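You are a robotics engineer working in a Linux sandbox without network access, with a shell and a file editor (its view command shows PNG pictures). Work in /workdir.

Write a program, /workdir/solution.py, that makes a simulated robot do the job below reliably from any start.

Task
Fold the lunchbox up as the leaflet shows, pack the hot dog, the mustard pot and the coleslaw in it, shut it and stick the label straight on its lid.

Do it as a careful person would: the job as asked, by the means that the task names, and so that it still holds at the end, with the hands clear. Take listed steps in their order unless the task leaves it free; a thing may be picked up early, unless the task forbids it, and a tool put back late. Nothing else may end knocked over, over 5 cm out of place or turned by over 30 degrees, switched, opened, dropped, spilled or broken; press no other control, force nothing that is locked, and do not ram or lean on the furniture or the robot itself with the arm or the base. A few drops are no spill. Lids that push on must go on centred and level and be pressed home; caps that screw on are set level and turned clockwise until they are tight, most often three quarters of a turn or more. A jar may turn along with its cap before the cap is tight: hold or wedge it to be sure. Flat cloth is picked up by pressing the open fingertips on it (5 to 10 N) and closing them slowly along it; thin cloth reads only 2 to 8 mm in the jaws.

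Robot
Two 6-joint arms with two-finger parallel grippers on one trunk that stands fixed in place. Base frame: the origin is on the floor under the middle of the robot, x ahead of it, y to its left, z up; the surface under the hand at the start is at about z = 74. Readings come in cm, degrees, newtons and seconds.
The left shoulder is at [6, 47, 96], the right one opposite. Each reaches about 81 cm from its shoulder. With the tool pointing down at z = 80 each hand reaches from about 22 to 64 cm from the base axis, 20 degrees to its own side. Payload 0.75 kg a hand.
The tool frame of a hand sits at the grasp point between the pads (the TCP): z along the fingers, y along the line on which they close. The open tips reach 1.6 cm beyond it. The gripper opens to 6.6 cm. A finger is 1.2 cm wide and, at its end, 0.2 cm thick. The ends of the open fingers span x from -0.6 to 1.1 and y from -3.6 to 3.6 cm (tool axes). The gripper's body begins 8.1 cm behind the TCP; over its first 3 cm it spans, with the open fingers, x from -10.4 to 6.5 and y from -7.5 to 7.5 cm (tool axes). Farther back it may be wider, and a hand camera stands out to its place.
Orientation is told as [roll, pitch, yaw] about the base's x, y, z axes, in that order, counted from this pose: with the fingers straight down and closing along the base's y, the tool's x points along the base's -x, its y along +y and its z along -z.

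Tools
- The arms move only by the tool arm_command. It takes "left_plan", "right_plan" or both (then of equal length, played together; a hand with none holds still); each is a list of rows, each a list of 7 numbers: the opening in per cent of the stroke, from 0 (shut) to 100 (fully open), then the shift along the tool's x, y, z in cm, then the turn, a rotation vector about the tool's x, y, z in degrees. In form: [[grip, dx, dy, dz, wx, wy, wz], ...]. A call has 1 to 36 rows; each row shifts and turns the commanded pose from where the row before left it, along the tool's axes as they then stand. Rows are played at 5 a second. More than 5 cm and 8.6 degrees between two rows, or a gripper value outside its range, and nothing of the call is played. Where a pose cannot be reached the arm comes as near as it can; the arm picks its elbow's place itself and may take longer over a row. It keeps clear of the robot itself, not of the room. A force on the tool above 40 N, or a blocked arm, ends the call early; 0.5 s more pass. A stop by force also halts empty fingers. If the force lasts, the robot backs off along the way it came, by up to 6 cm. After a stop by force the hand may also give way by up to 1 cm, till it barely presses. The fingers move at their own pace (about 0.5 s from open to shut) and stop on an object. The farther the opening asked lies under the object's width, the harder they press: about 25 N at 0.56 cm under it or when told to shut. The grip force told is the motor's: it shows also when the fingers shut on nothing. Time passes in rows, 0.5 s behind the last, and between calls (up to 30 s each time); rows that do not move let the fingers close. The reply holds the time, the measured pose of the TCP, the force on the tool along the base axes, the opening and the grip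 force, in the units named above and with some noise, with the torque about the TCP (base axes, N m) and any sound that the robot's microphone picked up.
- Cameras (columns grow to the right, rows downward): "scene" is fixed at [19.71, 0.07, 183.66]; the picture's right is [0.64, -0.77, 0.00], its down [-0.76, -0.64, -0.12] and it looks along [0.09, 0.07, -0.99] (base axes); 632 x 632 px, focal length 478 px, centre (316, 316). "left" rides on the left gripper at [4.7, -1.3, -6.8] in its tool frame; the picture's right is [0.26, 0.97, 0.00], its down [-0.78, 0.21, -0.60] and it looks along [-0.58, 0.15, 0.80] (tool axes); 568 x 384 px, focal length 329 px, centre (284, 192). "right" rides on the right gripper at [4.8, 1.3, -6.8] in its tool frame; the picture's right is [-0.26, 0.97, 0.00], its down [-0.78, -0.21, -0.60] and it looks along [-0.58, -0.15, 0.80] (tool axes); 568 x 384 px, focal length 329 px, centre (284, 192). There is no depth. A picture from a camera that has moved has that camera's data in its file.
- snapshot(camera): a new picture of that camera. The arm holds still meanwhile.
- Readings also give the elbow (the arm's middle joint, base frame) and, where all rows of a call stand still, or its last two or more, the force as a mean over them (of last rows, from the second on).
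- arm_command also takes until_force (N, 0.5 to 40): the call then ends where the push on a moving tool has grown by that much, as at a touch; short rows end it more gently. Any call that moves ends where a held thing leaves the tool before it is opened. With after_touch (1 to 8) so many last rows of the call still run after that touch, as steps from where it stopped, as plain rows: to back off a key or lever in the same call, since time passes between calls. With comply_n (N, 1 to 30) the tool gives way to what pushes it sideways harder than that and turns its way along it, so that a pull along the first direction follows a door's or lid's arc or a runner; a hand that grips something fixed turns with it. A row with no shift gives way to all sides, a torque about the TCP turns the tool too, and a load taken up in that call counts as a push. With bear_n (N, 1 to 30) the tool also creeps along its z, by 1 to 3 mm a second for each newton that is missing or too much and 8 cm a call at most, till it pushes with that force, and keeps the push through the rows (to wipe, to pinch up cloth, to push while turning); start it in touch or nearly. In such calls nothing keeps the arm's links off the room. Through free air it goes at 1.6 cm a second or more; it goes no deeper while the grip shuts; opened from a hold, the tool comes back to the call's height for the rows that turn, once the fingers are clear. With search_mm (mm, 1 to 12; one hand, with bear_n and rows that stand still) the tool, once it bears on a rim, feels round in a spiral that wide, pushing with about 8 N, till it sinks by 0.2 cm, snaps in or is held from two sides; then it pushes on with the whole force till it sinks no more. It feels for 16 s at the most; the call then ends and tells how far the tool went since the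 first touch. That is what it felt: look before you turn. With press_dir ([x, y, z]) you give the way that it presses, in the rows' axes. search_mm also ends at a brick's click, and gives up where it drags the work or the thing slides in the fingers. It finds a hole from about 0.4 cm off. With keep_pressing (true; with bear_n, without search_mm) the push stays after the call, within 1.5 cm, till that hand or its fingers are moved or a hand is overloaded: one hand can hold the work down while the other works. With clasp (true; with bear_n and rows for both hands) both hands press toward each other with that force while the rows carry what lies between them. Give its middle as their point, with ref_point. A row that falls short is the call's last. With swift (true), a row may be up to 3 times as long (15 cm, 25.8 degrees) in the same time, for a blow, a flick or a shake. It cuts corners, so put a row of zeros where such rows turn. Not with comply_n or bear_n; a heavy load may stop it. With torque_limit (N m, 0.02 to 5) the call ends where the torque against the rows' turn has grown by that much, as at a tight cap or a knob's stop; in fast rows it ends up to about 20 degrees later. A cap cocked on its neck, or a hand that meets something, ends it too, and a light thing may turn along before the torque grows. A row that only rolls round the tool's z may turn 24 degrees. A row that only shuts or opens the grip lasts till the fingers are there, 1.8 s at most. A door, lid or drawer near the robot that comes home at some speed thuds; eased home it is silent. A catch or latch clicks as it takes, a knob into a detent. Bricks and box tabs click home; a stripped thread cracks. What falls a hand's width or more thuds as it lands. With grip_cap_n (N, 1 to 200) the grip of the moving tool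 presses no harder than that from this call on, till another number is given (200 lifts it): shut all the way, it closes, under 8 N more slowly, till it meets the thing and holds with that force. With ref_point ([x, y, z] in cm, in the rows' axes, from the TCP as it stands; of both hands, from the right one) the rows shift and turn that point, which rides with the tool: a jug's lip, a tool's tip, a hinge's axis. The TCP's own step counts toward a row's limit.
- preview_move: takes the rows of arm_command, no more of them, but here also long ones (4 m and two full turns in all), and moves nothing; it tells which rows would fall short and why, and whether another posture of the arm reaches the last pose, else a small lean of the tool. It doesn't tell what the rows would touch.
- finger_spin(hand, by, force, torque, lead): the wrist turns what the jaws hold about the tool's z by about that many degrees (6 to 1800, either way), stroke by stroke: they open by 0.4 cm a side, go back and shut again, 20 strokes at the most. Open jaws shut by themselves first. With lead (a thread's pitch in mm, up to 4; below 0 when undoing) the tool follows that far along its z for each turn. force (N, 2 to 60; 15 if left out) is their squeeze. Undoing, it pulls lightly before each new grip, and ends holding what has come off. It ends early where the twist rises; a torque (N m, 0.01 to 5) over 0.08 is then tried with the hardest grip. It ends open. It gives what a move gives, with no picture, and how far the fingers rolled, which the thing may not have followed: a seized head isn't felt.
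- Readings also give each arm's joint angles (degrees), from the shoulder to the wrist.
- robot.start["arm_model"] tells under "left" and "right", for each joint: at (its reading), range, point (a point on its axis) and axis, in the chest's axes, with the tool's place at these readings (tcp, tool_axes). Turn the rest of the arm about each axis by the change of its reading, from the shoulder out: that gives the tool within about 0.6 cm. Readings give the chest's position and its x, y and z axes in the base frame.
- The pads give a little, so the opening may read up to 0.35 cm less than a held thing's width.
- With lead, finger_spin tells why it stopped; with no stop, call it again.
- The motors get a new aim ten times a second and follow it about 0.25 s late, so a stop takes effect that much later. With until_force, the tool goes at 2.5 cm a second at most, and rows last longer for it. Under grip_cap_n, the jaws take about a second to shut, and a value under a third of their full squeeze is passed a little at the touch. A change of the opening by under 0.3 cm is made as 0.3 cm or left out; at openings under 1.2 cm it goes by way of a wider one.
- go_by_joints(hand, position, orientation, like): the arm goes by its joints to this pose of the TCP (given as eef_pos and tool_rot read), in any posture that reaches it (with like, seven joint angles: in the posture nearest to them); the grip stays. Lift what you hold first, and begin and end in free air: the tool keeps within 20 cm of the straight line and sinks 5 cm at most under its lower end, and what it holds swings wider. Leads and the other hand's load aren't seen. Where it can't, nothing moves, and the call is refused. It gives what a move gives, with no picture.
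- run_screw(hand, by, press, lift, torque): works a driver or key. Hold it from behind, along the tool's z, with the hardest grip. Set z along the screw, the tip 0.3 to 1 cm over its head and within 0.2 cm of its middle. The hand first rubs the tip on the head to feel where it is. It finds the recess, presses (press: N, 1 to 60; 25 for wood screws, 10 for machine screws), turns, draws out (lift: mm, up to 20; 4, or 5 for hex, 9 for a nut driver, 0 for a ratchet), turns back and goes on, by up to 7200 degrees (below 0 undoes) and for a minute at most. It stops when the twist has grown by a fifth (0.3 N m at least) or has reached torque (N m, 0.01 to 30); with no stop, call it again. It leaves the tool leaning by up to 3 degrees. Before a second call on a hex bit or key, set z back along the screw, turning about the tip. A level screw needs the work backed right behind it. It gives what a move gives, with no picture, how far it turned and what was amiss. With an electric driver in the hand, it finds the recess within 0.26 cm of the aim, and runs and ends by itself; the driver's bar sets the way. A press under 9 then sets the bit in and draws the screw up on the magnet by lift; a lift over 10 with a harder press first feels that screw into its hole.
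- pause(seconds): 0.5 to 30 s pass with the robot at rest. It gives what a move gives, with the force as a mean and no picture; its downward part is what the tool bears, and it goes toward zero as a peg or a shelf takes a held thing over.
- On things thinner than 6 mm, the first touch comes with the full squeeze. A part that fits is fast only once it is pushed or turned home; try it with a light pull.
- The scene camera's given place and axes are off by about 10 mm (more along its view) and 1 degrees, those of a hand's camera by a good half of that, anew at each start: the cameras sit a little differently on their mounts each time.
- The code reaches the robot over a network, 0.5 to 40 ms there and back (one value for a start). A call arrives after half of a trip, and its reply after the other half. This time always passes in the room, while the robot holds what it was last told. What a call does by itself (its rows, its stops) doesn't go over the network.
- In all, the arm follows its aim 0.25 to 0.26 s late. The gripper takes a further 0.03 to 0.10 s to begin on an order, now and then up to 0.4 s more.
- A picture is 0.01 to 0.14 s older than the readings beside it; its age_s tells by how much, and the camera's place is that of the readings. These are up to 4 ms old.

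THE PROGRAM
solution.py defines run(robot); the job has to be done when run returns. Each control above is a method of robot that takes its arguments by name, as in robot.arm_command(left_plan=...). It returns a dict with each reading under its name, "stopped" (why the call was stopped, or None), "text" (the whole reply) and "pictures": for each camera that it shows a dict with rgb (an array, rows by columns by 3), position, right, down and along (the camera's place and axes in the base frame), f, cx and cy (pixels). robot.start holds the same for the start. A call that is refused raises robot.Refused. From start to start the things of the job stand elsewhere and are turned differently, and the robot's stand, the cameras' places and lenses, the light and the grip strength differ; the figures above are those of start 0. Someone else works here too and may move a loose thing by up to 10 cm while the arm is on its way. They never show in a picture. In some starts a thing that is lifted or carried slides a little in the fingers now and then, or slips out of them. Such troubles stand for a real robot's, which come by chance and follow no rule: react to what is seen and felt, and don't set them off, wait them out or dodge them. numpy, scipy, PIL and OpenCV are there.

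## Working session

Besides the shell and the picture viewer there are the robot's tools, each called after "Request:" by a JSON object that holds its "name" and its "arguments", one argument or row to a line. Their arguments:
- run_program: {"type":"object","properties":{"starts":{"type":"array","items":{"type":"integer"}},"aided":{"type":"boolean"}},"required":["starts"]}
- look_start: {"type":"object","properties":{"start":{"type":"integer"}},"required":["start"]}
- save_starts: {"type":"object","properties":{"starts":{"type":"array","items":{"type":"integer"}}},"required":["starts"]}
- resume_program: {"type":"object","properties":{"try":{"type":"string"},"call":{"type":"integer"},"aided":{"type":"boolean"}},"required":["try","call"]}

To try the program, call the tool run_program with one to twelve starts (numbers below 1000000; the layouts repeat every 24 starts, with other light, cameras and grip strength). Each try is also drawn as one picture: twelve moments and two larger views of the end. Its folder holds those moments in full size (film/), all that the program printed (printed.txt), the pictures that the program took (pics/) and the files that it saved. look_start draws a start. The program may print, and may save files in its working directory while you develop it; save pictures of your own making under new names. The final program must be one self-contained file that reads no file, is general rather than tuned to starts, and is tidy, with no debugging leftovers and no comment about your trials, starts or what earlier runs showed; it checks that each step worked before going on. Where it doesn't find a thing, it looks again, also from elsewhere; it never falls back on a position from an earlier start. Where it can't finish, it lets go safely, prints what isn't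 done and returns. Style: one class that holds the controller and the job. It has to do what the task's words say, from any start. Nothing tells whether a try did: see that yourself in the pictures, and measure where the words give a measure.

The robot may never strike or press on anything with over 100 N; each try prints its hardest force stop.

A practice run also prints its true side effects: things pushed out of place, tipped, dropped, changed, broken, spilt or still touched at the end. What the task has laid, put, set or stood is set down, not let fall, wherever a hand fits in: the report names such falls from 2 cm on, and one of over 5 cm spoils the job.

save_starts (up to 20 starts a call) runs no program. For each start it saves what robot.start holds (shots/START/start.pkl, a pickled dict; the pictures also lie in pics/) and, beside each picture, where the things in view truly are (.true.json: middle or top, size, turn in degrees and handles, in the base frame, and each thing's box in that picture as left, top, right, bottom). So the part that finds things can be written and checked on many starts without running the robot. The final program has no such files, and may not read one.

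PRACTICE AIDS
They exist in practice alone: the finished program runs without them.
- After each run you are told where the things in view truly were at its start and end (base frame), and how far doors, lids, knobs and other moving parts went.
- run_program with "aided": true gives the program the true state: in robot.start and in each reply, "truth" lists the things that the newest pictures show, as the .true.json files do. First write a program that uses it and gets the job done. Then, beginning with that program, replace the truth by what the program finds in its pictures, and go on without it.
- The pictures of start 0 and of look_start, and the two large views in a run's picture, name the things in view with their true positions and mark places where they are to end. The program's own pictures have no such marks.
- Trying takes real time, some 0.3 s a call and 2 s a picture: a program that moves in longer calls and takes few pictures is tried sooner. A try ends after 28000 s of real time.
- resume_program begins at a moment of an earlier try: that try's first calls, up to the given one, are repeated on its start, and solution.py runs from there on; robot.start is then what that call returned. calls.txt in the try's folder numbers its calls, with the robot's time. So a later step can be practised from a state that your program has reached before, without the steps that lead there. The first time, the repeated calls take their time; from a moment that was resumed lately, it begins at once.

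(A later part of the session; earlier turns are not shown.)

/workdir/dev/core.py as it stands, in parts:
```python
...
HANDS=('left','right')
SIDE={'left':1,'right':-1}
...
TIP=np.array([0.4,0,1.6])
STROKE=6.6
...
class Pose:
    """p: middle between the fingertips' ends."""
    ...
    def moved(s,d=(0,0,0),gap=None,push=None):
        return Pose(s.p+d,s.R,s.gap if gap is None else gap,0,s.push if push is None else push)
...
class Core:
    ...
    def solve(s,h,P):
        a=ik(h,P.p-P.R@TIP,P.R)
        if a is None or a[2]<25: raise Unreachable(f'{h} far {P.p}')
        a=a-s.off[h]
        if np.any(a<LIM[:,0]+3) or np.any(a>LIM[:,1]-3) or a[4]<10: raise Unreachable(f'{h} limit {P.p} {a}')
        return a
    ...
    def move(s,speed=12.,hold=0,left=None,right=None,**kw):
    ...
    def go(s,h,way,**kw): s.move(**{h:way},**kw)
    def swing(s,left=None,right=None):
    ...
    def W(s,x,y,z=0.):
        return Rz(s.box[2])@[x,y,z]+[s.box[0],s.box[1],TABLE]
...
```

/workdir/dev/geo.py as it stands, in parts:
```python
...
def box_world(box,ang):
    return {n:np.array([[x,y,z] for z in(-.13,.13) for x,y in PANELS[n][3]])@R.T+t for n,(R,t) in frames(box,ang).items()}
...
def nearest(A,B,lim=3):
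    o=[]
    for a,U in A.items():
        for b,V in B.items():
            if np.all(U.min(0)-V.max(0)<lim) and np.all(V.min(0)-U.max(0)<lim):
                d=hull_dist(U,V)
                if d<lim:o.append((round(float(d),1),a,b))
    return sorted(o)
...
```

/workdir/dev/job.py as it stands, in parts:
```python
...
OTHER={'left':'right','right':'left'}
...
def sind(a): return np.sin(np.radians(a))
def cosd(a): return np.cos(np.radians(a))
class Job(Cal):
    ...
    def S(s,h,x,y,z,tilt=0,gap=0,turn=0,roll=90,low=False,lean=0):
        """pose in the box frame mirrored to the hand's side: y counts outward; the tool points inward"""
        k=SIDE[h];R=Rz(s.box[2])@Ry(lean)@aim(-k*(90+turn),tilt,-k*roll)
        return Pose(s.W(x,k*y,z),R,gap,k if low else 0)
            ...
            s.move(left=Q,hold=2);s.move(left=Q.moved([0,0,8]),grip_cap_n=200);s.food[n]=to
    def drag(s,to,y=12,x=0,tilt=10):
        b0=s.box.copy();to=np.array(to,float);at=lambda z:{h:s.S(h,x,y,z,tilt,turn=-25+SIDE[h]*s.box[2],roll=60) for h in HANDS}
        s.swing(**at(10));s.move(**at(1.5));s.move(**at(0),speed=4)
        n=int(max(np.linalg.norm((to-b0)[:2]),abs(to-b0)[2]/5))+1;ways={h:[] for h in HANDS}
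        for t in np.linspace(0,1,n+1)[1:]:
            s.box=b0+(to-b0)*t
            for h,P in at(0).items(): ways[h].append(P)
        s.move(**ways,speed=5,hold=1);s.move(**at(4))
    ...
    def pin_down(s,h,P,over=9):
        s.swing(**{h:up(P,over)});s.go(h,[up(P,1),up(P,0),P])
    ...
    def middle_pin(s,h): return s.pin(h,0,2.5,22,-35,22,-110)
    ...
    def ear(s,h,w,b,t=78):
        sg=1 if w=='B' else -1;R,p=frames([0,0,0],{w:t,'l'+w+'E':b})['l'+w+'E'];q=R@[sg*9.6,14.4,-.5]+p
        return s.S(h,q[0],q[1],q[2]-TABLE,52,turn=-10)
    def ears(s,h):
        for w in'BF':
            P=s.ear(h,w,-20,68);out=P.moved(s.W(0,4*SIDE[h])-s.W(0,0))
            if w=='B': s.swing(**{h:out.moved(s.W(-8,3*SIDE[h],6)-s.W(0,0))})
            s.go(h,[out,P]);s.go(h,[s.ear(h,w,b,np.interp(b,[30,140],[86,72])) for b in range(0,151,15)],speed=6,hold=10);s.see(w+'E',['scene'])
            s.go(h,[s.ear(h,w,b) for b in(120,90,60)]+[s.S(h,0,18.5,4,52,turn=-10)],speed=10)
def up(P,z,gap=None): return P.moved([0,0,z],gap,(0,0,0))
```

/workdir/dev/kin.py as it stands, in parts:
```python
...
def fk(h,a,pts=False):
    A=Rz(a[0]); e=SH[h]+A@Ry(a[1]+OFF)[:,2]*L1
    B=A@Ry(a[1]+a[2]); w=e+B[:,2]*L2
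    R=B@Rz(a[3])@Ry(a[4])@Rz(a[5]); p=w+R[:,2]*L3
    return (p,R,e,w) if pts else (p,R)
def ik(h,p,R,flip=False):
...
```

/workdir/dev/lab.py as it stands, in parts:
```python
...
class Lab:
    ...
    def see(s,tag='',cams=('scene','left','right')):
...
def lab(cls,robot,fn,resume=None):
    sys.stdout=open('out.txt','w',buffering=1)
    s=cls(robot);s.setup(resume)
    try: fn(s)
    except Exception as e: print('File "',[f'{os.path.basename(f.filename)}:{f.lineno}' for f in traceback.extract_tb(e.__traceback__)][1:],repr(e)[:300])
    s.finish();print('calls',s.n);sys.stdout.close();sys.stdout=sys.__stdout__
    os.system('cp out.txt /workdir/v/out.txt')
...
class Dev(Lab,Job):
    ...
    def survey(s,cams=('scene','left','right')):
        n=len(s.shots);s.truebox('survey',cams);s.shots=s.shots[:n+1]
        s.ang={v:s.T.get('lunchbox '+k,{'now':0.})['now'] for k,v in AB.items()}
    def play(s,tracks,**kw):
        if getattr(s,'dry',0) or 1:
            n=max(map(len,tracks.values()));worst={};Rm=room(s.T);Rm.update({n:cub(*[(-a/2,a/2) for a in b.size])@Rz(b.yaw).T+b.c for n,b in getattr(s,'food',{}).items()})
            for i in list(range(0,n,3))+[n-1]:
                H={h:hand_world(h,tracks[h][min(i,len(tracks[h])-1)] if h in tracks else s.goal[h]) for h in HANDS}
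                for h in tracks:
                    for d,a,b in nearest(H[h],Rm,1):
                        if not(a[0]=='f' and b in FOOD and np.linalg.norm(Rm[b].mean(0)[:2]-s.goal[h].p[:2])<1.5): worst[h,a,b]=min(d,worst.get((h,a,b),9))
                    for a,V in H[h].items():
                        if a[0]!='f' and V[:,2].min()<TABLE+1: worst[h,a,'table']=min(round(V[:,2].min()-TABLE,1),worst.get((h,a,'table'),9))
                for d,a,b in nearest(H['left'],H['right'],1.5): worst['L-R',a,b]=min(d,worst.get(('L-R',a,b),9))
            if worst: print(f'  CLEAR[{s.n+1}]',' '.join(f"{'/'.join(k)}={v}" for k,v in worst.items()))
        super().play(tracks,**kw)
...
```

```bash
cat /workdir/v/out.txt
```

```text
[76] 123.5 R(-2.9 -8.7 0.3) e(1 3 1) F(-2 -6 21) g0.0
[77] 131.5 L(14.5 11.0 11.9) e(5 5 2) F(-8 4 7) g0.2
[78] 132.5 L(15.7 11.0 10.9) e(4 5 2) F(-10 4 6) g0.2
[79] 135.2 L(15.3 10.8 10.7) e(-0 3 -1) F(-15 3 5) g0.2 R(-4.0 -8.4 0.4) e(-10 6 1) F(-13 -6 17) g0.0
  SEE[82] survey: 39.9 7.0 74.1 y-4 t0 B=46.4 Lid=3 lW=3
  box [39.82  7.27 -3.5 ] moved [-1.18  0.27 -3.5 ]
[83] 140.8 L(-1.1 11.2 11.9) e(14 7 11) F(10 6 11) g0.2 R(-2.1 -8.8 0.3) e(-8 5 1) F(-10 -8 23) g0.0
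[84] 143.3 R(-3.0 -19.0 2.5) e(-0 0 0) F(7 7 -7) g0.0
[85] 146.7 L(-4.1 10.5 9.4) e(1 -0 3) F(4 -2 5) g0.2 R(3.0 -5.9 4.5) e(1 1 8) F(14 9 -0) g0.0
  (front~1)  SEE[86] caught: 40.4 6.2 74.1 y-4 t0 B=137 Lid=4.6 lBE=-2.8 rBE=-2.8 rW=-19.1
  CLEAR[87] left/rail/table=0.6
[87] 148.1 L(-5.2 10.5 7.9) e(3 -0 5) F(6 -2 5) g0.2 R(2.6 -5.9 4.1) e(3 1 10) F(11 8 6) g0.0
  (front~1)  SEE[88] pressed: 40.4 6.2 74.1 y-4 t0 B=142 Lid=10.1 lBE=-8.8 rBE=-8.8 rW=-19.1
  (front~1)  SEE[90] held: 40.3 6.2 74.1 y-4 t0 B=145 Lid=5.8 lBE=-20.7 rBE=-20.7 rW=-19
  CLEAR[91] right/rail/feeder=0.2
[91] 161.1 R(-3.0 -21.0 3.9) e(0 -0 -1) F(8 5 -8) g0.0
[92] 165.6 L(9.0 10.5 14.2) e(2 0 4) F(-11 1 7) g0.2
  (back~82)  (front~1)  SEE[95] survey: 39.5 6.7 74.4 y-9 t1 lBE=-8.9 lW=2.7 rBE=-8.9
  box [39.42  6.97 -9.04] moved [-0.4  -0.3  -5.54]
[96] 171.1 R(-7.0 -10.0 6.2) e(-1 -1 -1) F(-6 -12 2) g0.0
[97] 173.7 R(-8.5 -0.0 0.3) e(-0 -0 0) F(-7 -17 23) g0.0
[98] 178.3 L(-7.1 11.4 20.5) e(7 9 -1) F(15 11 -8) g0.2
  SEE[99] tipped: 37.6 7.0 79.0 y-10 t48 F=48.3 B=83.3 lBE=-8.9 rO=4.5
[100] 180.1 L(1.0 11.2 19.2) e(3 7 -2) F(-9 8 2) g0.2
[101] 182.0 R(-8.1 -3.1 5.1) e(-0 -1 -1) F(7 18 -5) g0.0
[102] 185.3 L(9.1 18.2 15.4) e(-0 -0 -0) F(-2 -2 -6) g5.0
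  SEE[105] survey: 38.1 6.9 74.2 y-17 t0 F=22.3 B=81.8 lBE=-8.8 lW=7.6 rBE=-8.9
  box [ 38.02   7.16 -17.04] moved [-1.4   0.19 -8.  ]
[106] 187.2 L(-4.5 18.9 15.4) e(0 0 0) F(10 -1 -6) g5.0
[107] 188.6 R(-4.2 -10.5 8.2) e(-1 0 -1) F(5 13 -3) g0.0
[108] 194.4 L(-10.0 18.0 10.1) e(-0 -0 1) F(9 -6 -1) g6.6 R(-1.1 -18.6 8.3) e(-1 -1 0) F(7 8 -6) g0.0
[109] 198.3 L(-10.0 -5.1 6.0) e(0 -1 0) F(-4 11 1) g6.6 R(2.1 -11.3 0.3) e(1 0 1) F(-7 -7 31) g0.0
  CLEAR[110] left/f+1/plate=0.2 left/rail/plate=0.4
[110] 199.7 L(-9.7 -4.9 1.4) e(-0 1 -1) F(0 -3 3) g6.6
  CLEAR[111] left/rail/plate=0.4
[111] 202.6 L(-7.8 -5.0 4.1) e(-4 0 -3) F(-11 16 0) g3.9
  SEE[113] pried: 38.2 7.0 74.5 y-17 t2 F=52.7 B=81.6 rBE=-8.9 rO=2.1 rW=-19
[114] 205.6 L(-0.7 -4.8 4.1) e(-3 2 3) F(-19 22 26) g3.9
  SEE[115] pressed: 38.3 6.9 74.1 y-17 t0 F=142 B=81.6 lFE=-6.2 rFE=-7.4 rBE=-8.8 rW=-19
  SEE[117] held: 38.4 6.9 74.1 y-17 t0 F=151 B=81.6 lFE=-37.8 rFE=-37.8 rBE=-8.8 rW=-19
[118] 218.4 L(-5.8 -5.0 9.4) e(1 0 1) F(-1 3 -7) g3.8
  SEE[121] survey: 38.4 6.9 74.2 y-17 t0 F=88.9 B=81.6 lFE=-17.2 rFE=-17.2 rBE=-8.8 rW=-19
  box [ 38.36   7.2  -17.47] moved [ 0.34  0.04 -0.42]
calls 121
```

View /workdir/v/see.png

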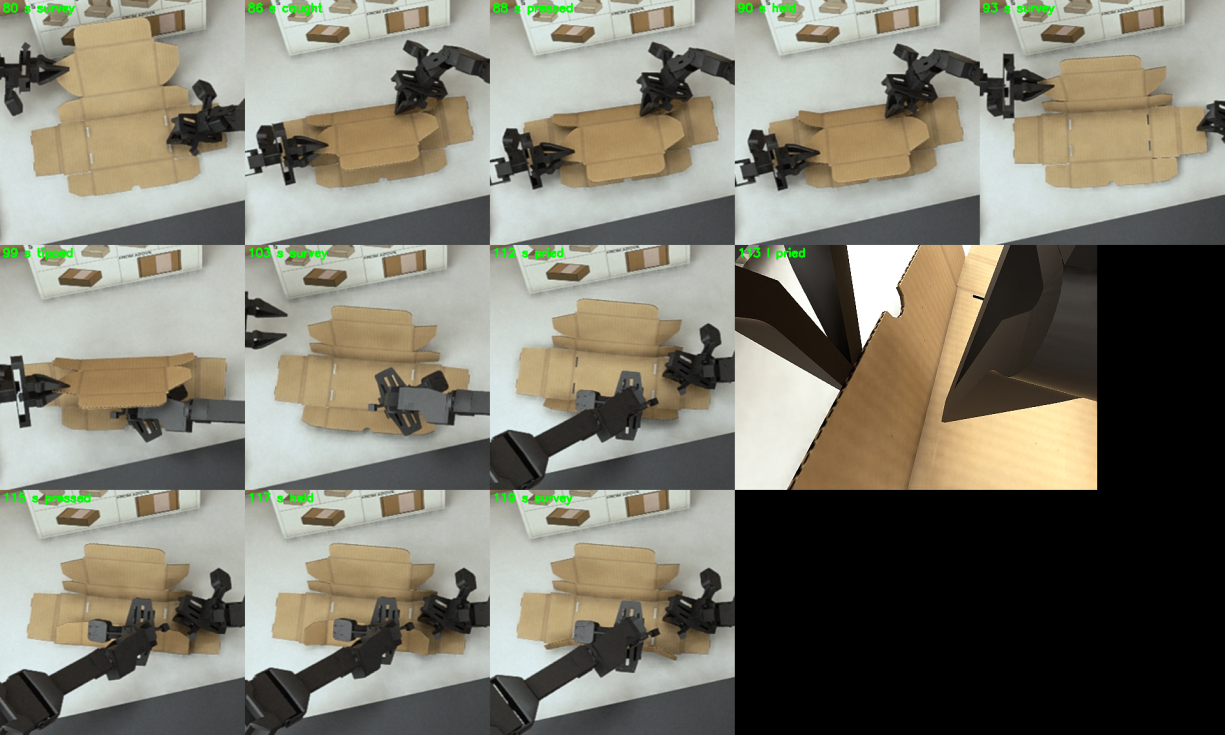

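```bash
cd /workdir && python3 - <<'E'
t=open('dev/lab.py').read()
t=t.replace("""                    for a,V in H[h].items():
""","""                    if hasattr(s,'ang'):
                        for d,a,b in nearest({k:v for k,v in H[h].items() if k[0]!='f'},box_world(s.box,s.ang),.6): worst[h,a,b]=min(d,worst.get((h,a,b),9))
                    for a,V in H[h].items():
""")
open('dev/lab.py','w').write(t)
t=open('dev/job.py').read()
t=t.replace("""    def drag(s,to,y=12,x=0,tilt=10):
        b0=s.box.copy();to=np.array(to,float);at=lambda z:{h:s.S(h,x,y,z,tilt,turn=-25+SIDE[h]*s.box[2],roll=60) for h in HANDS}""","""    def drag(s,to,y=12,x=0,tilt=10,roll=60):
        b0=s.box.copy();to=np.array(to,float);at=lambda z:{h:s.S(h,x,y,z,tilt,turn=-25+SIDE[h]*s.box[2],roll=roll) for h in HANDS}""")
t=t.replace("P=s.ear(h,w,-20,68)","P=s.ear(h,w,-35,78)").replace("np.interp(b,[30,140],[86,72])) for b in range(0,151,15)],speed=6,hold=10)","np.interp(b,[30,140],[90,78])) for b in range(-15,151,15)],speed=6,hold=15)")
open('dev/job.py','w').write(t)
E
cat > solution.py <<'E'
import sys; sys.path.insert(0,'/workdir/dev')
from lab import *
def exp(s):
    s.move(left=up(s.goal['left'],2),right=[up(s.goal['right'],0),up(s.goal['right'],8)])
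    s.drag([40,7,0],tilt=20,roll=90);s.survey()
    for h in('right','left'):
        o=OTHER[h];s.move(**{k:s.S(k,-3,19,9,30,turn=-20) for k in HANDS})
        s.swing(**{o:up(s.middle_pin(o),10).moved([-4,12*SIDE[o],0])})
        s.pin_down(o,s.middle_pin(o));s.ears(h);s.survey()
        if h=='right': s.go(o,[up(s.goal[o],0),up(s.goal[o],10),up(s.goal[o],10).moved([-4,12*SIDE[o],0])]);s.swing(**{o:s.S(o,-3,19,9,30,turn=-20)})
def run(robot): lab(Dev,robot,exp,('066_start5',121))
E
python3 dev/dry.py 5
```

```text
File " ['solution.py:4', 'core.py:90', 'lab.py:86', 'core.py:65', 'core.py:49', 'core.py:46'] Unreachable('right limit [36.62 -4.23 78.25] [ 50.92  31.19 112.84 119.79   9.86 -43.1 ]')
calls 121
```

```bash
cd /workdir && python3 - <<'E'
t=open('dev/core.py').read()
t=t.replace("""        a=ik(h,P.p-P.R@TIP,P.R)
        if a is None or a[2]<25""","""        a=ik(h,P.p-P.R@TIP,P.R)
        if a is not None and a[4]<10+s.off[h][4]:
            a[4]=10+s.off[h][4];R=fk(h,a)[1];a=ik(h,P.p-R@TIP,R)
        if a is None or a[2]<25""").replace(" or a[4]<10: raise",": raise")
open('dev/core.py','w').write(t)
E
python3 dev/dry.py 5
```

```text
dry ok, 100 s, calls 167
```

Request:
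{"name": "resume_program", "arguments": {
  "try": "066_start5",
  "call": 121,
  "aided": true
}}

```text
start 5: the program ran to its end; ended at 322 s after 46 calls; force stops 0; side effects: lunch box is still touched; lunch box right front ear is still touched; picture: runs/067_start5/film.png
truly, at the start (base frame, cm): lunchbox middle [28.4, 3.4, 74.1], turned -85.0 degrees; hot dog middle [28.0, 33.9, 75.8], turned -180.0 degrees; lunchbox inside top [28.8, 3.4, 74.3], turned -85.0 degrees; mustard pot middle [44.0, 47.1, 75.3], turned 131.0 degrees; coleslaw middle [42.8, 35.3, 75.7], turned 57.0 degrees; label middle [31.0, -33.8, 81.5], turned -111.0 degrees; lunchbox right outer wall middle [29.6, -10.1, 74.1], turned to 0.0 degrees (shut 90.0, open 0.0); lunchbox front wall middle [18.9, 2.6, 74.1], turned to 0.0 degrees (shut 90.0, open 0.0); lunchbox back wall middle [37.9, 4.2, 74.1], turned to -0.0 degrees (shut 90.0, open 0.0); lunchbox right wall top middle [29.9, -13.5, 74.1], turned to 0.0 degrees (shut 90.0, open 0.0); lunchbox right front ear middle [20.1, -10.2, 74.1], turned to -0.0 degrees (shut 90.0, open 0.0); lunchbox right back ear middle [38.9, -8.6, 74.1], turned to 0.0 degrees (shut 90.0, open 0.0); lunchbox left inner wall middle [26.6, 23.7, 74.1], turned to 0.0 degrees (shut 90.0, open 0.0); lunchbox right inner wall middle [30.2, -16.9, 74.1], turned to 0.0 degrees (shut 90.0, open 0.0); lunchbox left back ear middle [36.7, 17.0, 74.1], turned to 0.0 degrees (shut 90.0, open 0.0); lunchbox left wall top middle [26.9, 20.3, 74.1], turned to 0.0 degrees (shut 90.0, open 0.0)
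truly, at the end (base frame, cm): lunchbox middle [40.4, 6.4, 74.1], turned -96.0 degrees; hot dog middle [30.2, 44.8, 75.8], turned -180.0 degrees; lunchbox inside top [40.8, 6.4, 74.3], turned -96.0 degrees; mustard pot middle [44.0, 47.1, 75.3], turned 131.0 degrees; coleslaw middle [52.2, 44.5, 75.7], turned 58.0 degrees; label middle [31.0, -33.8, 81.5], turned -111.0 degrees; lunchbox left inner wall middle [42.6, 26.7, 74.2], turned to -0.0 degrees (shut 90.0, open 0.0); lunchbox left wall top middle [42.2, 23.3, 74.2], turned to 0.4 degrees (shut 90.0, open 0.0); lunchbox front wall middle [33.7, 7.2, 77.3], turned to 83.9 degrees (shut 90.0, open 0.0); lunchbox left outer wall middle [41.8, 19.9, 74.2], turned to 0.1 degrees (shut 90.0, open 0.0); lunchbox back wall middle [47.8, 5.7, 77.1], turned to 70.2 degrees (shut 90.0, open 0.0); lunchbox right back ear middle [44.0, -4.4, 78.0], turned to 81.1 degrees (shut 90.0, open 0.0); lunchbox right outer wall middle [39.0, -7.0, 74.2], turned to 0.4 degrees (shut 90.0, open 0.0); lunchbox left front ear middle [37.6, 16.8, 77.5], turned to 88.9 degrees (shut 90.0, open 0.0); lunchbox left back ear middle [46.2, 16.2, 78.0], turned to 84.3 degrees (shut 90.0, open 0.0); lunchbox right wall top middle [38.6, -10.4, 74.2], turned to 0.4 degrees (shut 90.0, open 0.0)
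truly, parts that move: lunchbox right outer wall turns from 90 (shut) to 0 (open) degrees: 0 at the start, -0.1 to 4.5 on the way, 0.4 at the end; lunchbox front wall turns from 90 (shut) to 0 (open) degrees: 0 at the start, 0 to 150.8 on the way, 83.9 at the end; lunchbox back wall turns from 90 (shut) to 0 (open) degrees: -0 at the start, -0 to 145.1 on the way, 70.2 at the end; lunchbox right wall top turns from 90 (shut) to 0 (open) degrees: 0 at the start, 0 to 0.4 on the way, 0.4 at the end; lunchbox right front ear turns from 90 (shut) to 0 (open) degrees: -0 at the start, -37.8 to 151 on the way, 80.6 at the end; lunchbox right back ear turns from 90 (shut) to 0 (open) degrees: 0 at the start, -20.9 to 144.6 on the way, 81.1 at the end; lunchbox left inner wall turns from 90 (shut) to 0 (open) degrees: 0 at the start, 0 to 0 on the way, -0 at the end; lunchbox right inner wall turns from 90 (shut) to 0 (open) degrees: 0 at the start, 0 to 0 on the way, 0 at the end
```

```bash
cat /workdir/v/out.txt
```

```text
[122] 221.1 L(-6.1 -5.1 11.5) e(1 0 2) F(-1 -0 -6) g3.8 R(1.8 -11.5 8.2) e(0 -0 -0) F(-0 -0 -4) g0.0
[123] 224.3 L(0.1 11.9 10.0) e(1 -1 0) F(10 -8 -3) g0.0 R(-0.1 -12.1 9.9) e(-1 -1 -1) F(-8 -12 -0) g0.0
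[124] 225.7 L(-0.0 12.0 1.5) e(-0 0 -0) F(4 -3 5) g0.0 R(-0.2 -12.1 1.5) e(-2 -1 0) F(1 3 4) g0.0
[125] 226.6 L(0.1 12.1 0.3) e(1 1 3) F(-7 7 11) g0.0 R(-0.2 -12.1 0.3) e(-2 -1 3) F(-5 -6 9) g0.0
[126] 229.0 L(0.2 11.8 0.3) e(2 -2 3) F(10 -6 -4) g0.0 R(-0.2 -11.8 0.3) e(-2 2 3) F(-10 -10 7) g0.0
[127] 229.9 L(0.1 11.9 4.1) e(1 -1 1) F(-2 3 -6) g0.0 R(0.1 -12.1 4.0) e(1 -1 0) F(-2 0 -6) g0.0
  (back~78)  (front~88)  SEE[130] survey: 40.3 6.7 74.2 y-5 t0 lFE=-17.2 lBE=-8.8 rFE=-17.2 rBE=-8.8
  box [40.22  6.94 -5.15] moved [ 0.22 -0.06 -5.15]
[131] 231.7 L(-3.0 18.9 9.1) e(0 -1 1) F(9 -5 -5) g0.0 R(-3.0 -19.0 8.9) e(-0 -0 -1) F(8 9 -5) g0.0
[132] 239.4 L(-4.7 14.4 10.2) e(2 -2 2) F(1 0 -6) g0.0
[133] 240.6 L(-4.8 13.9 10.4) e(2 -1 2) F(2 0 -6) g0.0
[134] 242.3 L(-0.0 2.5 9.2) e(-0 0 -1) F(-8 9 1) g0.0
  CLEAR[135] left/rail/lFE=0.2 left/rail/F=0.4
[135] 244.9 L(-0.2 2.2 0.4) e(-2 -3 1) F(-2 2 26) g0.0
[136] 247.5 R(1.8 -20.4 8.5) e(-2 -1 -1) F(2 2 4) g0.0
[137] 249.5 R(9.9 -13.6 2.6) e(-0 -2 -1) F(-10 -6 6) g0.0
[138] 255.9 R(4.4 -6.5 3.7) e(-1 -1 -1) F(-8 -5 4) g0.0
  SEE[139] BE: 40.4 6.5 74.1 y-5 t0 F=88.5 B=72.7 lFE=-17.2 lBE=-8.8 rFE=-17.2 rBE=145 rW=-18.9
[140] 258.5 R(-0.1 -18.6 4.0) e(-1 -1 -0) F(8 6 -7) g0.0
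[141] 260.5 R(-10.1 -13.6 2.7) e(-2 -3 -0) F(-4 -6 5) g0.0
[142] 266.9 R(-4.5 -6.5 3.8) e(0 -1 -0) F(-4 -8 5) g0.0
  SEE[143] FE: 40.4 6.5 74.1 y-5 t0 F=75.2 B=71.9 lFE=-17.2 lBE=-8.8 rFE=151 rBE=81.2
[144] 269.5 R(-0.1 -18.6 3.9) e(-1 -1 -1) F(8 6 -9) g0.0
  SEE[147] survey: 40.4 6.5 74.1 y-5 t0 F=75.1 B=71.9 lFE=-17.2 lBE=-8.8 rFE=85 rBE=81.2
  box [40.31  6.81 -5.05] moved [ 0.09 -0.13  0.1 ]
[148] 273.4 L(-5.1 14.0 10.2) e(0 -2 -0) F(8 -6 -4) g0.0
[149] 281.2 L(-3.5 18.6 8.8) e(-1 -1 -1) F(1 -1 4) g0.0
[150] 282.3 L(-3.2 18.9 8.8) e(-2 -1 -2) F(0 -1 4) g0.0
[151] 284.1 L(-3.2 18.9 8.7) e(-2 -1 -3) F(-1 -1 3) g0.0 R(-3.1 -19.0 9.0) e(-1 -0 -0) F(-2 -1 -8) g0.0
[152] 291.9 R(-3.2 -15.3 9.9) e(-1 -1 -1) F(-6 -10 0) g0.0
[153] 293.0 R(-3.0 -14.9 10.1) e(-1 -1 -1) F(-7 -11 0) g0.0
[154] 294.8 R(-0.2 -2.7 9.1) e(-2 -2 -1) F(-9 -16 1) g0.0
  CLEAR[155] right/rail/rFE=0.5
[155] 297.3 R(0.4 -2.8 0.4) e(4 -3 1) F(9 7 28) g0.0
[156] 299.5 L(1.9 20.2 8.6) e(0 -1 -1) F(-10 1 4) g0.0
[157] 301.4 L(10.0 13.3 2.5) e(1 -0 -2) F(-12 4 4) g0.0
[158] 307.8 L(4.6 6.2 3.7) e(1 -2 -1) F(-6 4 5) g0.0
  SEE[159] BE: 40.4 6.5 74.1 y-6 t0 F=82.7 B=70.4 lBE=150 lW=7.7 rFE=80.2 rBE=81.1
[160] 310.4 L(-0.0 18.3 4.1) e(-0 -2 1) F(8 -2 -8) g0.0
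[161] 312.4 L(-10.0 13.3 2.6) e(-1 -1 -1) F(-7 3 7) g0.0
[162] 318.8 L(-4.5 6.4 4.0) e(-0 -0 1) F(8 -2 -8) g0.0
  SEE[163] FE: 40.4 6.4 74.1 y-6 t0 F=83.9 B=70.2 lFE=158 lBE=84.3 rFE=80.6 rBE=81.1
[164] 321.4 L(-0.1 18.3 3.9) e(-1 -2 -1) F(-9 0 4) g0.0
  SEE[167] survey: 40.4 6.4 74.1 y-6 t0 F=83.9 B=70.2 lFE=88.9 lBE=84.3 rFE=80.6 rBE=81.1
  box [40.35  6.71 -5.89] moved [ 0.04 -0.1  -0.83]
calls 167
```

View /workdir/v/see.png

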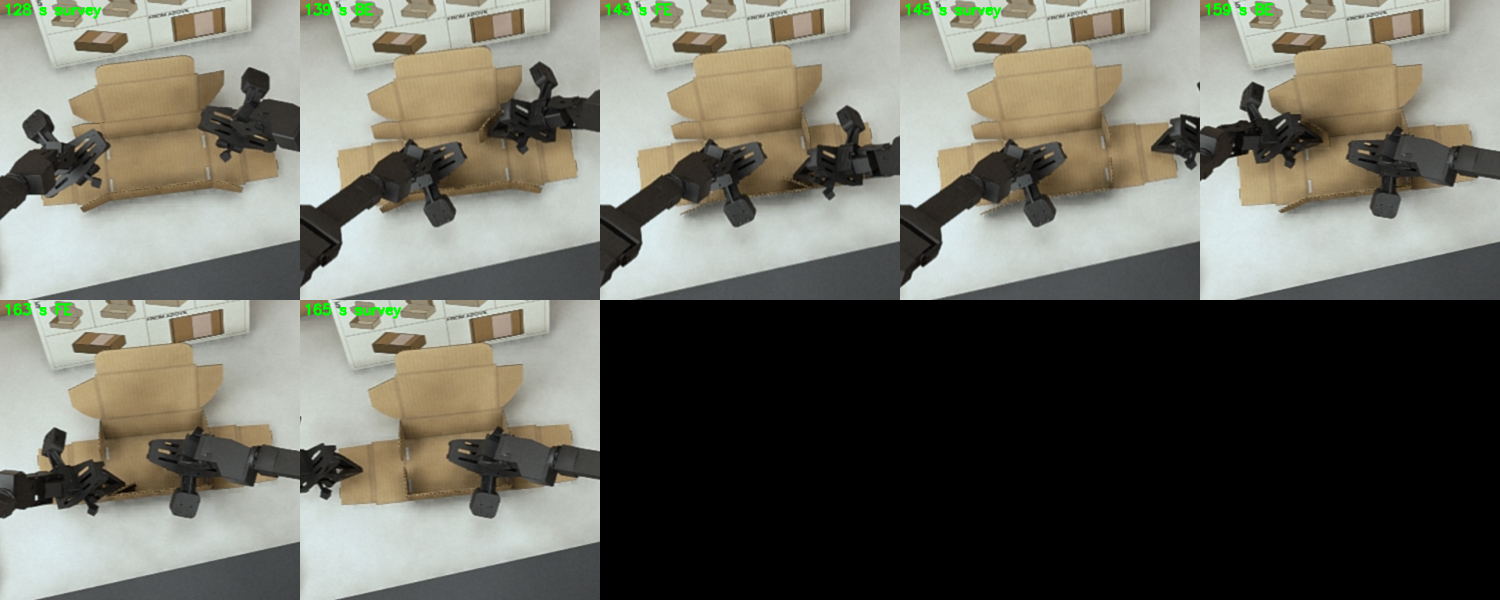

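```bash
cd /workdir && python3 - <<'E'
t=open('dev/job.py').read()
t=t.replace("def up(P,z,gap=None)",'''    def handle(s,h,z=0,N=0,gap=0): return s.S(h,-6.4,4,4+z,25,gap,0,0).moved(push=(0,0,-N))
    def take_handle(s,h):
        s.swing(**{h:s.handle(h,7,gap=5)});s.go(h,s.handle(h,gap=5),speed=8);s.go(h,s.handle(h),hold=3)
    def shift_box(s,h,to,z=0):
        s.go(h,s.handle(h,1.5));s.box=np.array(to,float);s.go(h,[s.handle(h,max(z,1.5)),s.handle(h,z)],speed=6)
    def nudge_back(s,h='left'):
        at=lambda t,y:s.S(h,6.4+5*cosd(t)+.5,y,5*sind(t),55,0,25,110)
        s.go(h,[at(110,21),at(45,20),at(45,8.3)]);s.go(h,[at(70,8.3),at(96,8.3)],speed=5,hold=5);s.see('B',['scene'])
        s.go(h,[at(60,8.3),at(60,20)])
    def side_pose(s,h,y,z,tilt,gap,finger,X=-1):
        """finger: +1 the outer, -1 the inner one"""
        P=s.S(h,X,y,z,tilt,lean=np.interp(tilt,[25,50],[-18,0]));return Pose(P.p,P.R,gap,SIDE[h]*finger)
    def raise_side(s,h):
        o=OTHER[h];arc=lambda t,r:s.side_pose(h,10.32+r*cosd(t)+.2*sind(t),.15+r*sind(t)-.2*cosd(t),50,STROKE,1)
        s.go(o,s.handle(o,3.5),speed=6);s.go(h,[s.side_pose(h,25.5,7,45,STROKE,1)])
        s.go(h,[s.side_pose(h,25.5,1,45,STROKE,1),s.side_pose(h,22,1,45,STROKE,1)],speed=8);s.see('under',['scene',h])
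        s.move(**{o:[s.handle(o),s.handle(o,N=20)],h:[arc(10,11.8)]},speed=4);s.see('down',[h])
        s.go(h,[arc(t,np.interp(t,[40,90],[11.8,10.5])) for t in range(20,91,10)],speed=8,hold=8);s.see('O90',[h])
        s.go(h,[arc(70,11),arc(45,12),arc(40,15.5)]);s.see('free',[h])
def up(P,z,gap=None)''')
open('dev/job.py','w').write(t)
E
cat > solution.py <<'E'
import sys; sys.path.insert(0,'/workdir/dev')
from lab import *
def exp(s):
    o='right';s.go(o,[up(s.goal[o],0),up(s.goal[o],11)])
    s.take_handle(o);s.see('grip',[o]);s.shift_box(o,[39,6,0]);s.go(o,s.handle(o,N=20));s.survey()
    s.nudge_back();s.go('left',up(s.goal['left'],4));s.raise_side('left');s.survey()
def run(robot): lab(Dev,robot,exp,('067_start5',167))
E
python3 dev/dry.py 5
```

```text
  CLEAR[168] right/rail/F=0.4 right/rail/rFE=0.5
dry ok, 36 s, calls 197
```

Request:
{"name": "resume_program", "arguments": {
  "try": "067_start5",
  "call": 167,
  "aided": true
}}

```text
start 5: the program ran to its end; ended at 360 s after 30 calls; force stops 0; side effects: lunch box front is still touched; picture: runs/068_start5/film.png
truly, at the start (base frame, cm): lunchbox middle [28.4, 3.4, 74.1], turned -85.0 degrees; hot dog middle [28.0, 33.9, 75.8], turned -180.0 degrees; lunchbox inside top [28.8, 3.4, 74.3], turned -85.0 degrees; mustard pot middle [44.0, 47.1, 75.3], turned 131.0 degrees; coleslaw middle [42.8, 35.3, 75.7], turned 57.0 degrees; label middle [31.0, -33.8, 81.5], turned -111.0 degrees; lunchbox right outer wall middle [29.6, -10.1, 74.1], turned to 0.0 degrees (shut 90.0, open 0.0); lunchbox front wall middle [18.9, 2.6, 74.1], turned to 0.0 degrees (shut 90.0, open 0.0); lunchbox back wall middle [37.9, 4.2, 74.1], turned to -0.0 degrees (shut 90.0, open 0.0);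 lunchbox right wall top middle [29.9, -13.5, 74.1], turned to 0.0 degrees (shut 90.0, open 0.0); lunchbox right front ear middle [20.1, -10.2, 74.1], turned to -0.0 degrees (shut 90.0, open 0.0); lunchbox right back ear middle [38.9, -8.6, 74.1], turned to 0.0 degrees (shut 90.0, open 0.0); lunchbox left inner wall middle [26.6, 23.7, 74.1], turned to 0.0 degrees (shut 90.0, open 0.0); lunchbox right inner wall middle [30.2, -16.9, 74.1], turned to 0.0 degrees (shut 90.0, open 0.0); lunchbox left back ear middle [36.7, 17.0, 74.1], turned to 0.0 degrees (shut 90.0, open 0.0); lunchbox left wall top middle [26.9, 20.3, 74.1], turned to 0.0 degrees (shut 90.0, open 0.0)
truly, at the end (base frame, cm): lunchbox middle [38.9, 5.6, 74.2], turned -90.0 degrees; hot dog middle [30.2, 44.8, 75.8], turned -180.0 degrees; lunchbox inside top [39.3, 5.6, 74.3], turned -90.0 degrees; mustard pot middle [44.0, 47.1, 75.3], turned 131.0 degrees; coleslaw middle [52.2, 44.5, 75.7], turned 58.0 degrees; label middle [31.0, -33.8, 81.5], turned -111.0 degrees; lunchbox front wall middle [32.5, 5.7, 77.3], turned to 89.6 degrees (shut 90.0, open 0.0); lunchbox right front ear middle [35.3, -4.8, 77.2], turned to 80.6 degrees (shut 90.0, open 0.0); lunchbox left inner wall middle [39.0, 23.2, 81.1], turned to 1.4 degrees (shut 90.0, open 0.0); lunchbox left wall top middle [39.0, 20.8, 78.7], turned to 1.4 degrees (shut 90.0, open 0.0); lunchbox right outer wall middle [38.9, -7.9, 74.2], turned to 0.9 degrees (shut 90.0, open 0.0); lunchbox right back ear middle [43.2, -4.8, 77.7], turned to 81.0 degrees (shut 90.0, open 0.0); lunchbox left lid wing middle [48.0, 17.1, 86.6], turned to 7.5 degrees (shut 90.0, open 0.0); lunchbox left outer wall middle [39.0, 18.3, 76.3], turned to 42.8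 degrees (shut 90.0, open 0.0); lunchbox back wall middle [46.1, 5.6, 77.3], turned to 77.0 degrees (shut 90.0, open 0.0); lunchbox right wall top middle [38.9, -11.4, 74.3], turned to 0.4 degrees (shut 90.0, open 0.0)
truly, parts that move: lunchbox right outer wall turns from 90 (shut) to 0 (open) degrees: 0 at the start, 0 to 1.1 on the way, 0.9 at the end; lunchbox front wall turns from 90 (shut) to 0 (open) degrees: 0 at the start, 0 to 91.1 on the way, 89.6 at the end; lunchbox back wall turns from 90 (shut) to 0 (open) degrees: -0 at the start, -0 to 92.1 on the way, 77 at the end; lunchbox right wall top turns from 90 (shut) to 0 (open) degrees: 0 at the start, 0 to 0.4 on the way, 0.4 at the end; lunchbox right front ear turns from 90 (shut) to 0 (open) degrees: -0 at the start, -17.2 to 151 on the way, 80.6 at the end; lunchbox right back ear turns from 90 (shut) to 0 (open) degrees: 0 at the start, -8.8 to 144.6 on the way, 81 at the end; lunchbox left inner wall turns from 90 (shut) to 0 (open) degrees: 0 at the start, 0 to 5.4 on the way, 1.4 at the end; lunchbox right inner wall turns from 90 (shut) to 0 (open) degrees: 0 at the start, 0 to 0 on the way, 0 at the end
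```

```bash
cat /workdir/v/out.txt
```

```text
  CLEAR[168] right/rail/F=0.4 right/rail/rFE=0.5
[168] 324.1 R(-0.2 -2.4 11.1) e(-2 0 -1) F(-1 -2 -7) g0.0
[169] 328.3 R(-6.4 -4.1 10.8) e(-0 -1 -2) F(8 16 -2) g5.0
[170] 329.8 R(-6.4 -4.1 3.8) e(0 -1 -2) F(2 4 4) g5.0
[171] 331.8 R(-6.3 -4.1 3.7) e(1 -1 -3) F(1 2 5) g0.2
  SEE[172] grip: 40.5 6.5 74.1 y-6 t0 F=88.9 B=70.4 lFE=88.9 lBE=84.2 rFE=80.6 rBE=81.1
[173] 332.6 R(-6.3 -4.2 5.3) e(1 -2 -2) F(-2 -3 -6) g0.2
[174] 333.9 R(-6.4 -4.2 3.9) e(0 -2 -1) F(1 2 4) g0.2
[175] 335.4 R(-6.4 -4.2 3.7) e(0 -2 -3) F(5 6 25) g0.2
  (back~71)  SEE[178] survey: 39.0 5.7 74.2 y0 t0 F=89.6 lFE=88.9 lBE=84.2 lW=7.7 rFE=80.6 rBE=81
  box [38.95  5.94  0.11] moved [-0.05 -0.06  0.11]
  CLEAR[179] left/cam/lW=0.0
[179] 338.9 L(10.6 8.5 3.4) e(1 2 -2) F(-15 8 6) g0.0
  CLEAR[180] left/rail/lW=0.0 left/cam/lW=0.1
[180] 341.7 L(6.7 8.5 5.1) e(3 2 1) F(16 -4 -6) g0.0
  SEE[181] B: 39.0 5.6 74.3 y0 t2 F=91.1 B=92.1 Lid=-1.8 lFE=88.9 lBE=84.2 lW=-1.8 rFE=80.6 rBE=81
  CLEAR[182] left/rail/lW=0.0
[182] 343.7 L(9.3 20.0 4.4) e(-1 -0 0) F(14 -2 -8) g0.0
[183] 344.6 L(9.3 20.0 8.3) e(-1 0 -0) F(14 -2 -6) g0.0
[184] 346.0 R(-6.3 -4.3 7.4) e(1 -3 -1) F(-1 -2 -7) g0.2
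[185] 347.9 L(-1.2 23.2 9.4) e(-0 1 0) F(10 -0 -5) g6.6
[186] 349.9 L(-1.2 19.6 3.3) e(-1 -0 -1) F(-8 2 5) g6.6
  (back~62)  SEE[188] under: 38.9 5.8 76.3 y-1 t17 F=73.1 lFE=88.8 lBE=84.2 rFE=80.6 rBE=81
[189] 352.3 L(-1.1 19.8 4.5) e(-1 -0 -1) F(-7 2 4) g6.6 R(-6.5 -4.2 3.7) e(-1 -2 -3) F(1 3 23) g0.2
  SEE[190] down: 39.0 5.7 74.2 y0 t0 F=89.7 B=77 lFE=88.8 lBE=84.2 lO=9.2 lT=4.4 lI=3.8 rFE=80.6 rBE=81
[191] 357.8 L(-1.0 8.3 13.2) e(0 -1 -0) F(-8 6 3) g6.6
  (back~77)  SEE[192] O90: 38.9 5.6 74.2 y0 t0 F=89.6 lFE=89.4 lBE=88.7 lO=86.7 lT=6.2 lI=5.4 lW=7.5 rFE=80.6 rBE=81
[193] 359.8 L(-1.1 20.1 12.6) e(-1 -1 0) F(10 -3 -6) g6.6
  SEE[194] free: 38.9 5.6 74.2 y0 t0 F=89.6 B=77 lO=42.8 lW=7.5 rFE=80.6 rBE=81
  SEE[197] survey: 38.9 5.6 74.2 y0 t0 F=89.6 B=77 lO=42.8 lW=7.5 rFE=80.6 rBE=81
  box [38.87  5.91 -0.18] moved [-0.08 -0.03 -0.29]
calls 197
```

View /workdir/v/see.png

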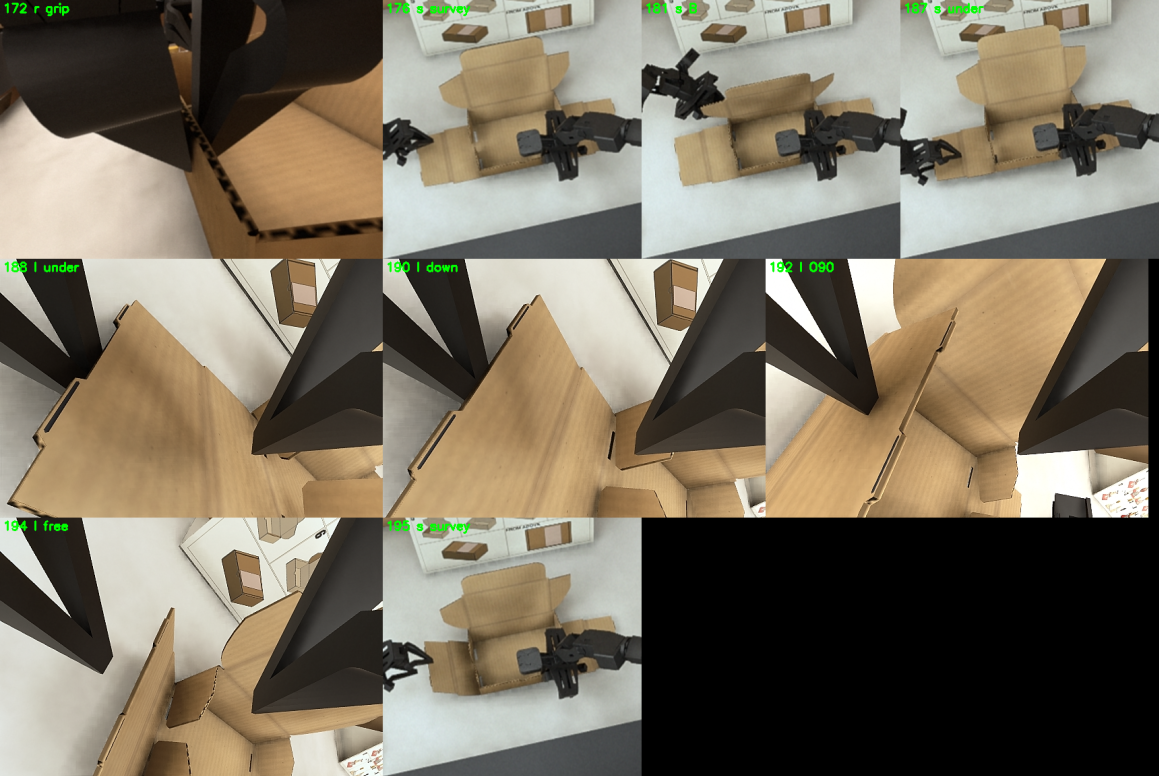

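```bash
cd /workdir && python3 - <<'E'
t=open('dev/job.py').read()
t=t.replace("def up(P,z,gap=None)",'''    def roll_side(s,h):
        def rise(t): return s.side_pose(h,10.32+10*cosd(t)+.2*sind(t),.15+10*sind(t)-.2*cosd(t),58,4.6,-1)
        def over(t):
            y=10.32-3.7*sind(t)+.2*cosd(t);return s.side_pose(h,y,6.45+3.7*cosd(t)+.2*sind(t),min(58,np.degrees(np.arccos((10.55-y)/4.8))),4.6,-1)
        def down(t):
            r=np.interp(t,[30,90],[3,4.2]);y=9.62-r*cosd(t)-.2*sind(t);tilt=np.interp(t,[0,30,60,90],[35,28,10,1])
            return s.side_pose(h,y,6.45-r*sind(t)+.2*cosd(t),tilt,(10.55-y)/cosd(tilt)-.2,-1)
        s.go(h,[rise(35).moved(s.W(0,4.5*SIDE[h],2)-s.W(0,0)),rise(35)])
        s.go(h,[rise(t) for t in range(50,91,10)],speed=8);s.see('O90',[h])
        for W in([over(15),over(30),over(45)],[over(60),over(75),over(90)],[down(15),down(30)],[down(45),down(60)],[down(75),down(90)]):
            s.go(h,W,speed=4);s.see('',[h])
        s.go(h,down(90).moved(gap=.4),hold=3);s.see('squeeze',[h])
        s.go(h,[down(90).moved(gap=3)]*3+[up(down(90),7,3)],speed=6);s.see('free',['scene',h])
def up(P,z,gap=None)''')
t=t.replace("s.go(h,[at(110,21),at(45,20),at(45,8.3)])","s.go(h,[at(110,24),at(45,23),at(45,8.3)])").replace("s.go(h,[at(60,8.3),at(60,20)])","s.go(h,[at(60,8.3),at(60,24)]);s.see('B',['scene'])")
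open('dev/job.py','w').write(t)
E
cat > solution.py <<'E'
import sys; sys.path.insert(0,'/workdir/dev')
from lab import *
def exp(s):
    s.nudge_back();s.roll_side('left');s.survey()
def run(robot): lab(Dev,robot,exp,('068_start5',197))
E
python3 dev/dry.py 5
```

```text
  CLEAR[198] left/rail/coleslaw=0.0 left/cam/lW=0.0
  CLEAR[199] left/cam/lW=0.0 left/rail/lW=0.0
  CLEAR[201] left/rail/lW=0.0 left/rail/coleslaw=0.3
  CLEAR[203] left/rail/coleslaw=0.2
  CLEAR[206] left/rail/lI=0.1
  CLEAR[208] left/rail/lI=0.0
  CLEAR[210] left/rail/lI=0.0
  CLEAR[212] left/rail/lI=0.0
dry ok, 23 s, calls 223
```

```bash
cd /workdir && python3 - <<'E'
t=open('dev/job.py').read()
t=t.replace("s.go(h,[at(110,24),at(45,23),at(45,8.3)])","s.go(h,[up(at(110,25),5),up(at(45,23),4),at(45,18),at(45,8.3)])").replace("s.go(h,[at(60,8.3),at(60,24)])","s.go(h,[at(60,8.3),at(60,18),up(at(60,24),4)])")
open('dev/job.py','w').write(t)
E
python3 dev/dry.py 5
```

```text
  CLEAR[198] left/cam/lW=0.0
  CLEAR[199] left/cam/lW=0.0 left/rail/lW=0.0
  CLEAR[201] left/rail/lW=0.0
  CLEAR[206] left/rail/lI=0.1
  CLEAR[208] left/rail/lI=0.0
  CLEAR[210] left/rail/lI=0.0
  CLEAR[212] left/rail/lI=0.0
dry ok, 24 s, calls 223
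```

Request:
{"name": "resume_program", "arguments": {
  "try": "068_start5",
  "call": 197,
  "aided": true
}}

```text
start 5: the program ran to its end; ended at 387 s after 26 calls; force stops 0; side effects: lunch box front is still touched; picture: runs/069_start5/film.png
truly, at the start (base frame, cm): lunchbox middle [28.4, 3.4, 74.1], turned -85.0 degrees; hot dog middle [28.0, 33.9, 75.8], turned -180.0 degrees; lunchbox inside top [28.8, 3.4, 74.3], turned -85.0 degrees; mustard pot middle [44.0, 47.1, 75.3], turned 131.0 degrees; coleslaw middle [42.8, 35.3, 75.7], turned 57.0 degrees; label middle [31.0, -33.8, 81.5], turned -111.0 degrees; lunchbox right outer wall middle [29.6, -10.1, 74.1], turned to 0.0 degrees (shut 90.0, open 0.0); lunchbox front wall middle [18.9, 2.6, 74.1], turned to 0.0 degrees (shut 90.0, open 0.0); lunchbox back wall middle [37.9, 4.2, 74.1], turned to -0.0 degrees (shut 90.0, open 0.0); lunchbox right wall top middle [29.9, -13.5, 74.1], turned to 0.0 degrees (shut 90.0, open 0.0); lunchbox right front ear middle [20.1, -10.2, 74.1], turned to -0.0 degrees (shut 90.0, open 0.0); lunchbox right back ear middle [38.9, -8.6, 74.1], turned to 0.0 degrees (shut 90.0, open 0.0); lunchbox left inner wall middle [26.6, 23.7, 74.1], turned to 0.0 degrees (shut 90.0, open 0.0); lunchbox right inner wall middle [30.2, -16.9, 74.1], turned to 0.0 degrees (shut 90.0, open 0.0); lunchbox left back ear middle [36.7, 17.0, 74.1], turned to 0.0 degrees (shut 90.0, open 0.0); lunchbox left wall top middle [26.9, 20.3, 74.1], turned to 0.0 degrees (shut 90.0, open 0.0)
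truly, at the end (base frame, cm): lunchbox middle [39.0, 5.4, 74.2], turned -91.0 degrees; hot dog middle [30.2, 44.8, 75.8], turned -180.0 degrees; lunchbox inside top [39.4, 5.4, 74.3], turned -91.0 degrees; mustard pot middle [44.0, 47.1, 75.3], turned 131.0 degrees; coleslaw middle [52.2, 44.5, 75.7], turned 58.0 degrees; label middle [31.0, -33.8, 81.5], turned -111.0 degrees; lunchbox left inner wall middle [39.2, 16.2, 81.6], turned to 33.5 degrees (shut 90.0, open 0.0); lunchbox front wall middle [32.6, 5.5, 77.3], turned to 89.6 degrees (shut 90.0, open 0.0); lunchbox left wall top middle [39.2, 19.0, 79.8], turned to 60.2 degrees (shut 90.0, open 0.0); lunchbox right front ear middle [35.3, -5.0, 77.2], turned to 80.6 degrees (shut 90.0, open 0.0); lunchbox left front ear middle [35.6, 15.5, 77.2], turned to 88.9 degrees (shut 90.0, open 0.0); lunchbox left outer wall middle [39.2, 17.5, 76.8], turned to 57.2 degrees (shut 90.0, open 0.0); lunchbox left lid wing middle [46.1, 16.8, 86.8], turned to 14.5 degrees (shut 90.0, open 0.0); lunchbox left back ear middle [43.0, 15.6, 77.4], turned to 84.5 degrees (shut 90.0, open 0.0); lunchbox right back ear middle [42.7, -5.1, 77.4], turned to 81.0 degrees (shut 90.0, open 0.0); lunchbox right outer wall middle [38.8, -8.1, 74.2], turned to 0.7 degrees (shut 90.0, open 0.0)
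truly, parts that move: lunchbox right outer wall turns from 90 (shut) to 0 (open) degrees: 0 at the start, 0 to 1.1 on the way, 0.7 at the end; lunchbox front wall turns from 90 (shut) to 0 (open) degrees: 0 at the start, 0 to 92 on the way, 89.6 at the end; lunchbox back wall turns from 90 (shut) to 0 (open) degrees: -0 at the start, -0 to 92.1 on the way, 85.3 at the end; lunchbox right wall top turns from 90 (shut) to 0 (open) degrees: 0 at the start, 0 to 0.4 on the way, 0.4 at the end; lunchbox right front ear turns from 90 (shut) to 0 (open) degrees: -0 at the start, -0 to 80.6 on the way, 80.6 at the end; lunchbox right back ear turns from 90 (shut) to 0 (open) degrees: 0 at the start, 0 to 81.1 on the way, 81 at the end; lunchbox left inner wall turns from 90 (shut) to 0 (open) degrees: 0 at the start, 0 to 60.9 on the way, 33.5 at the end; lunchbox right inner wall turns from 90 (shut) to 0 (open) degrees: 0 at the start, 0 to 0 on the way, 0 at the end
```

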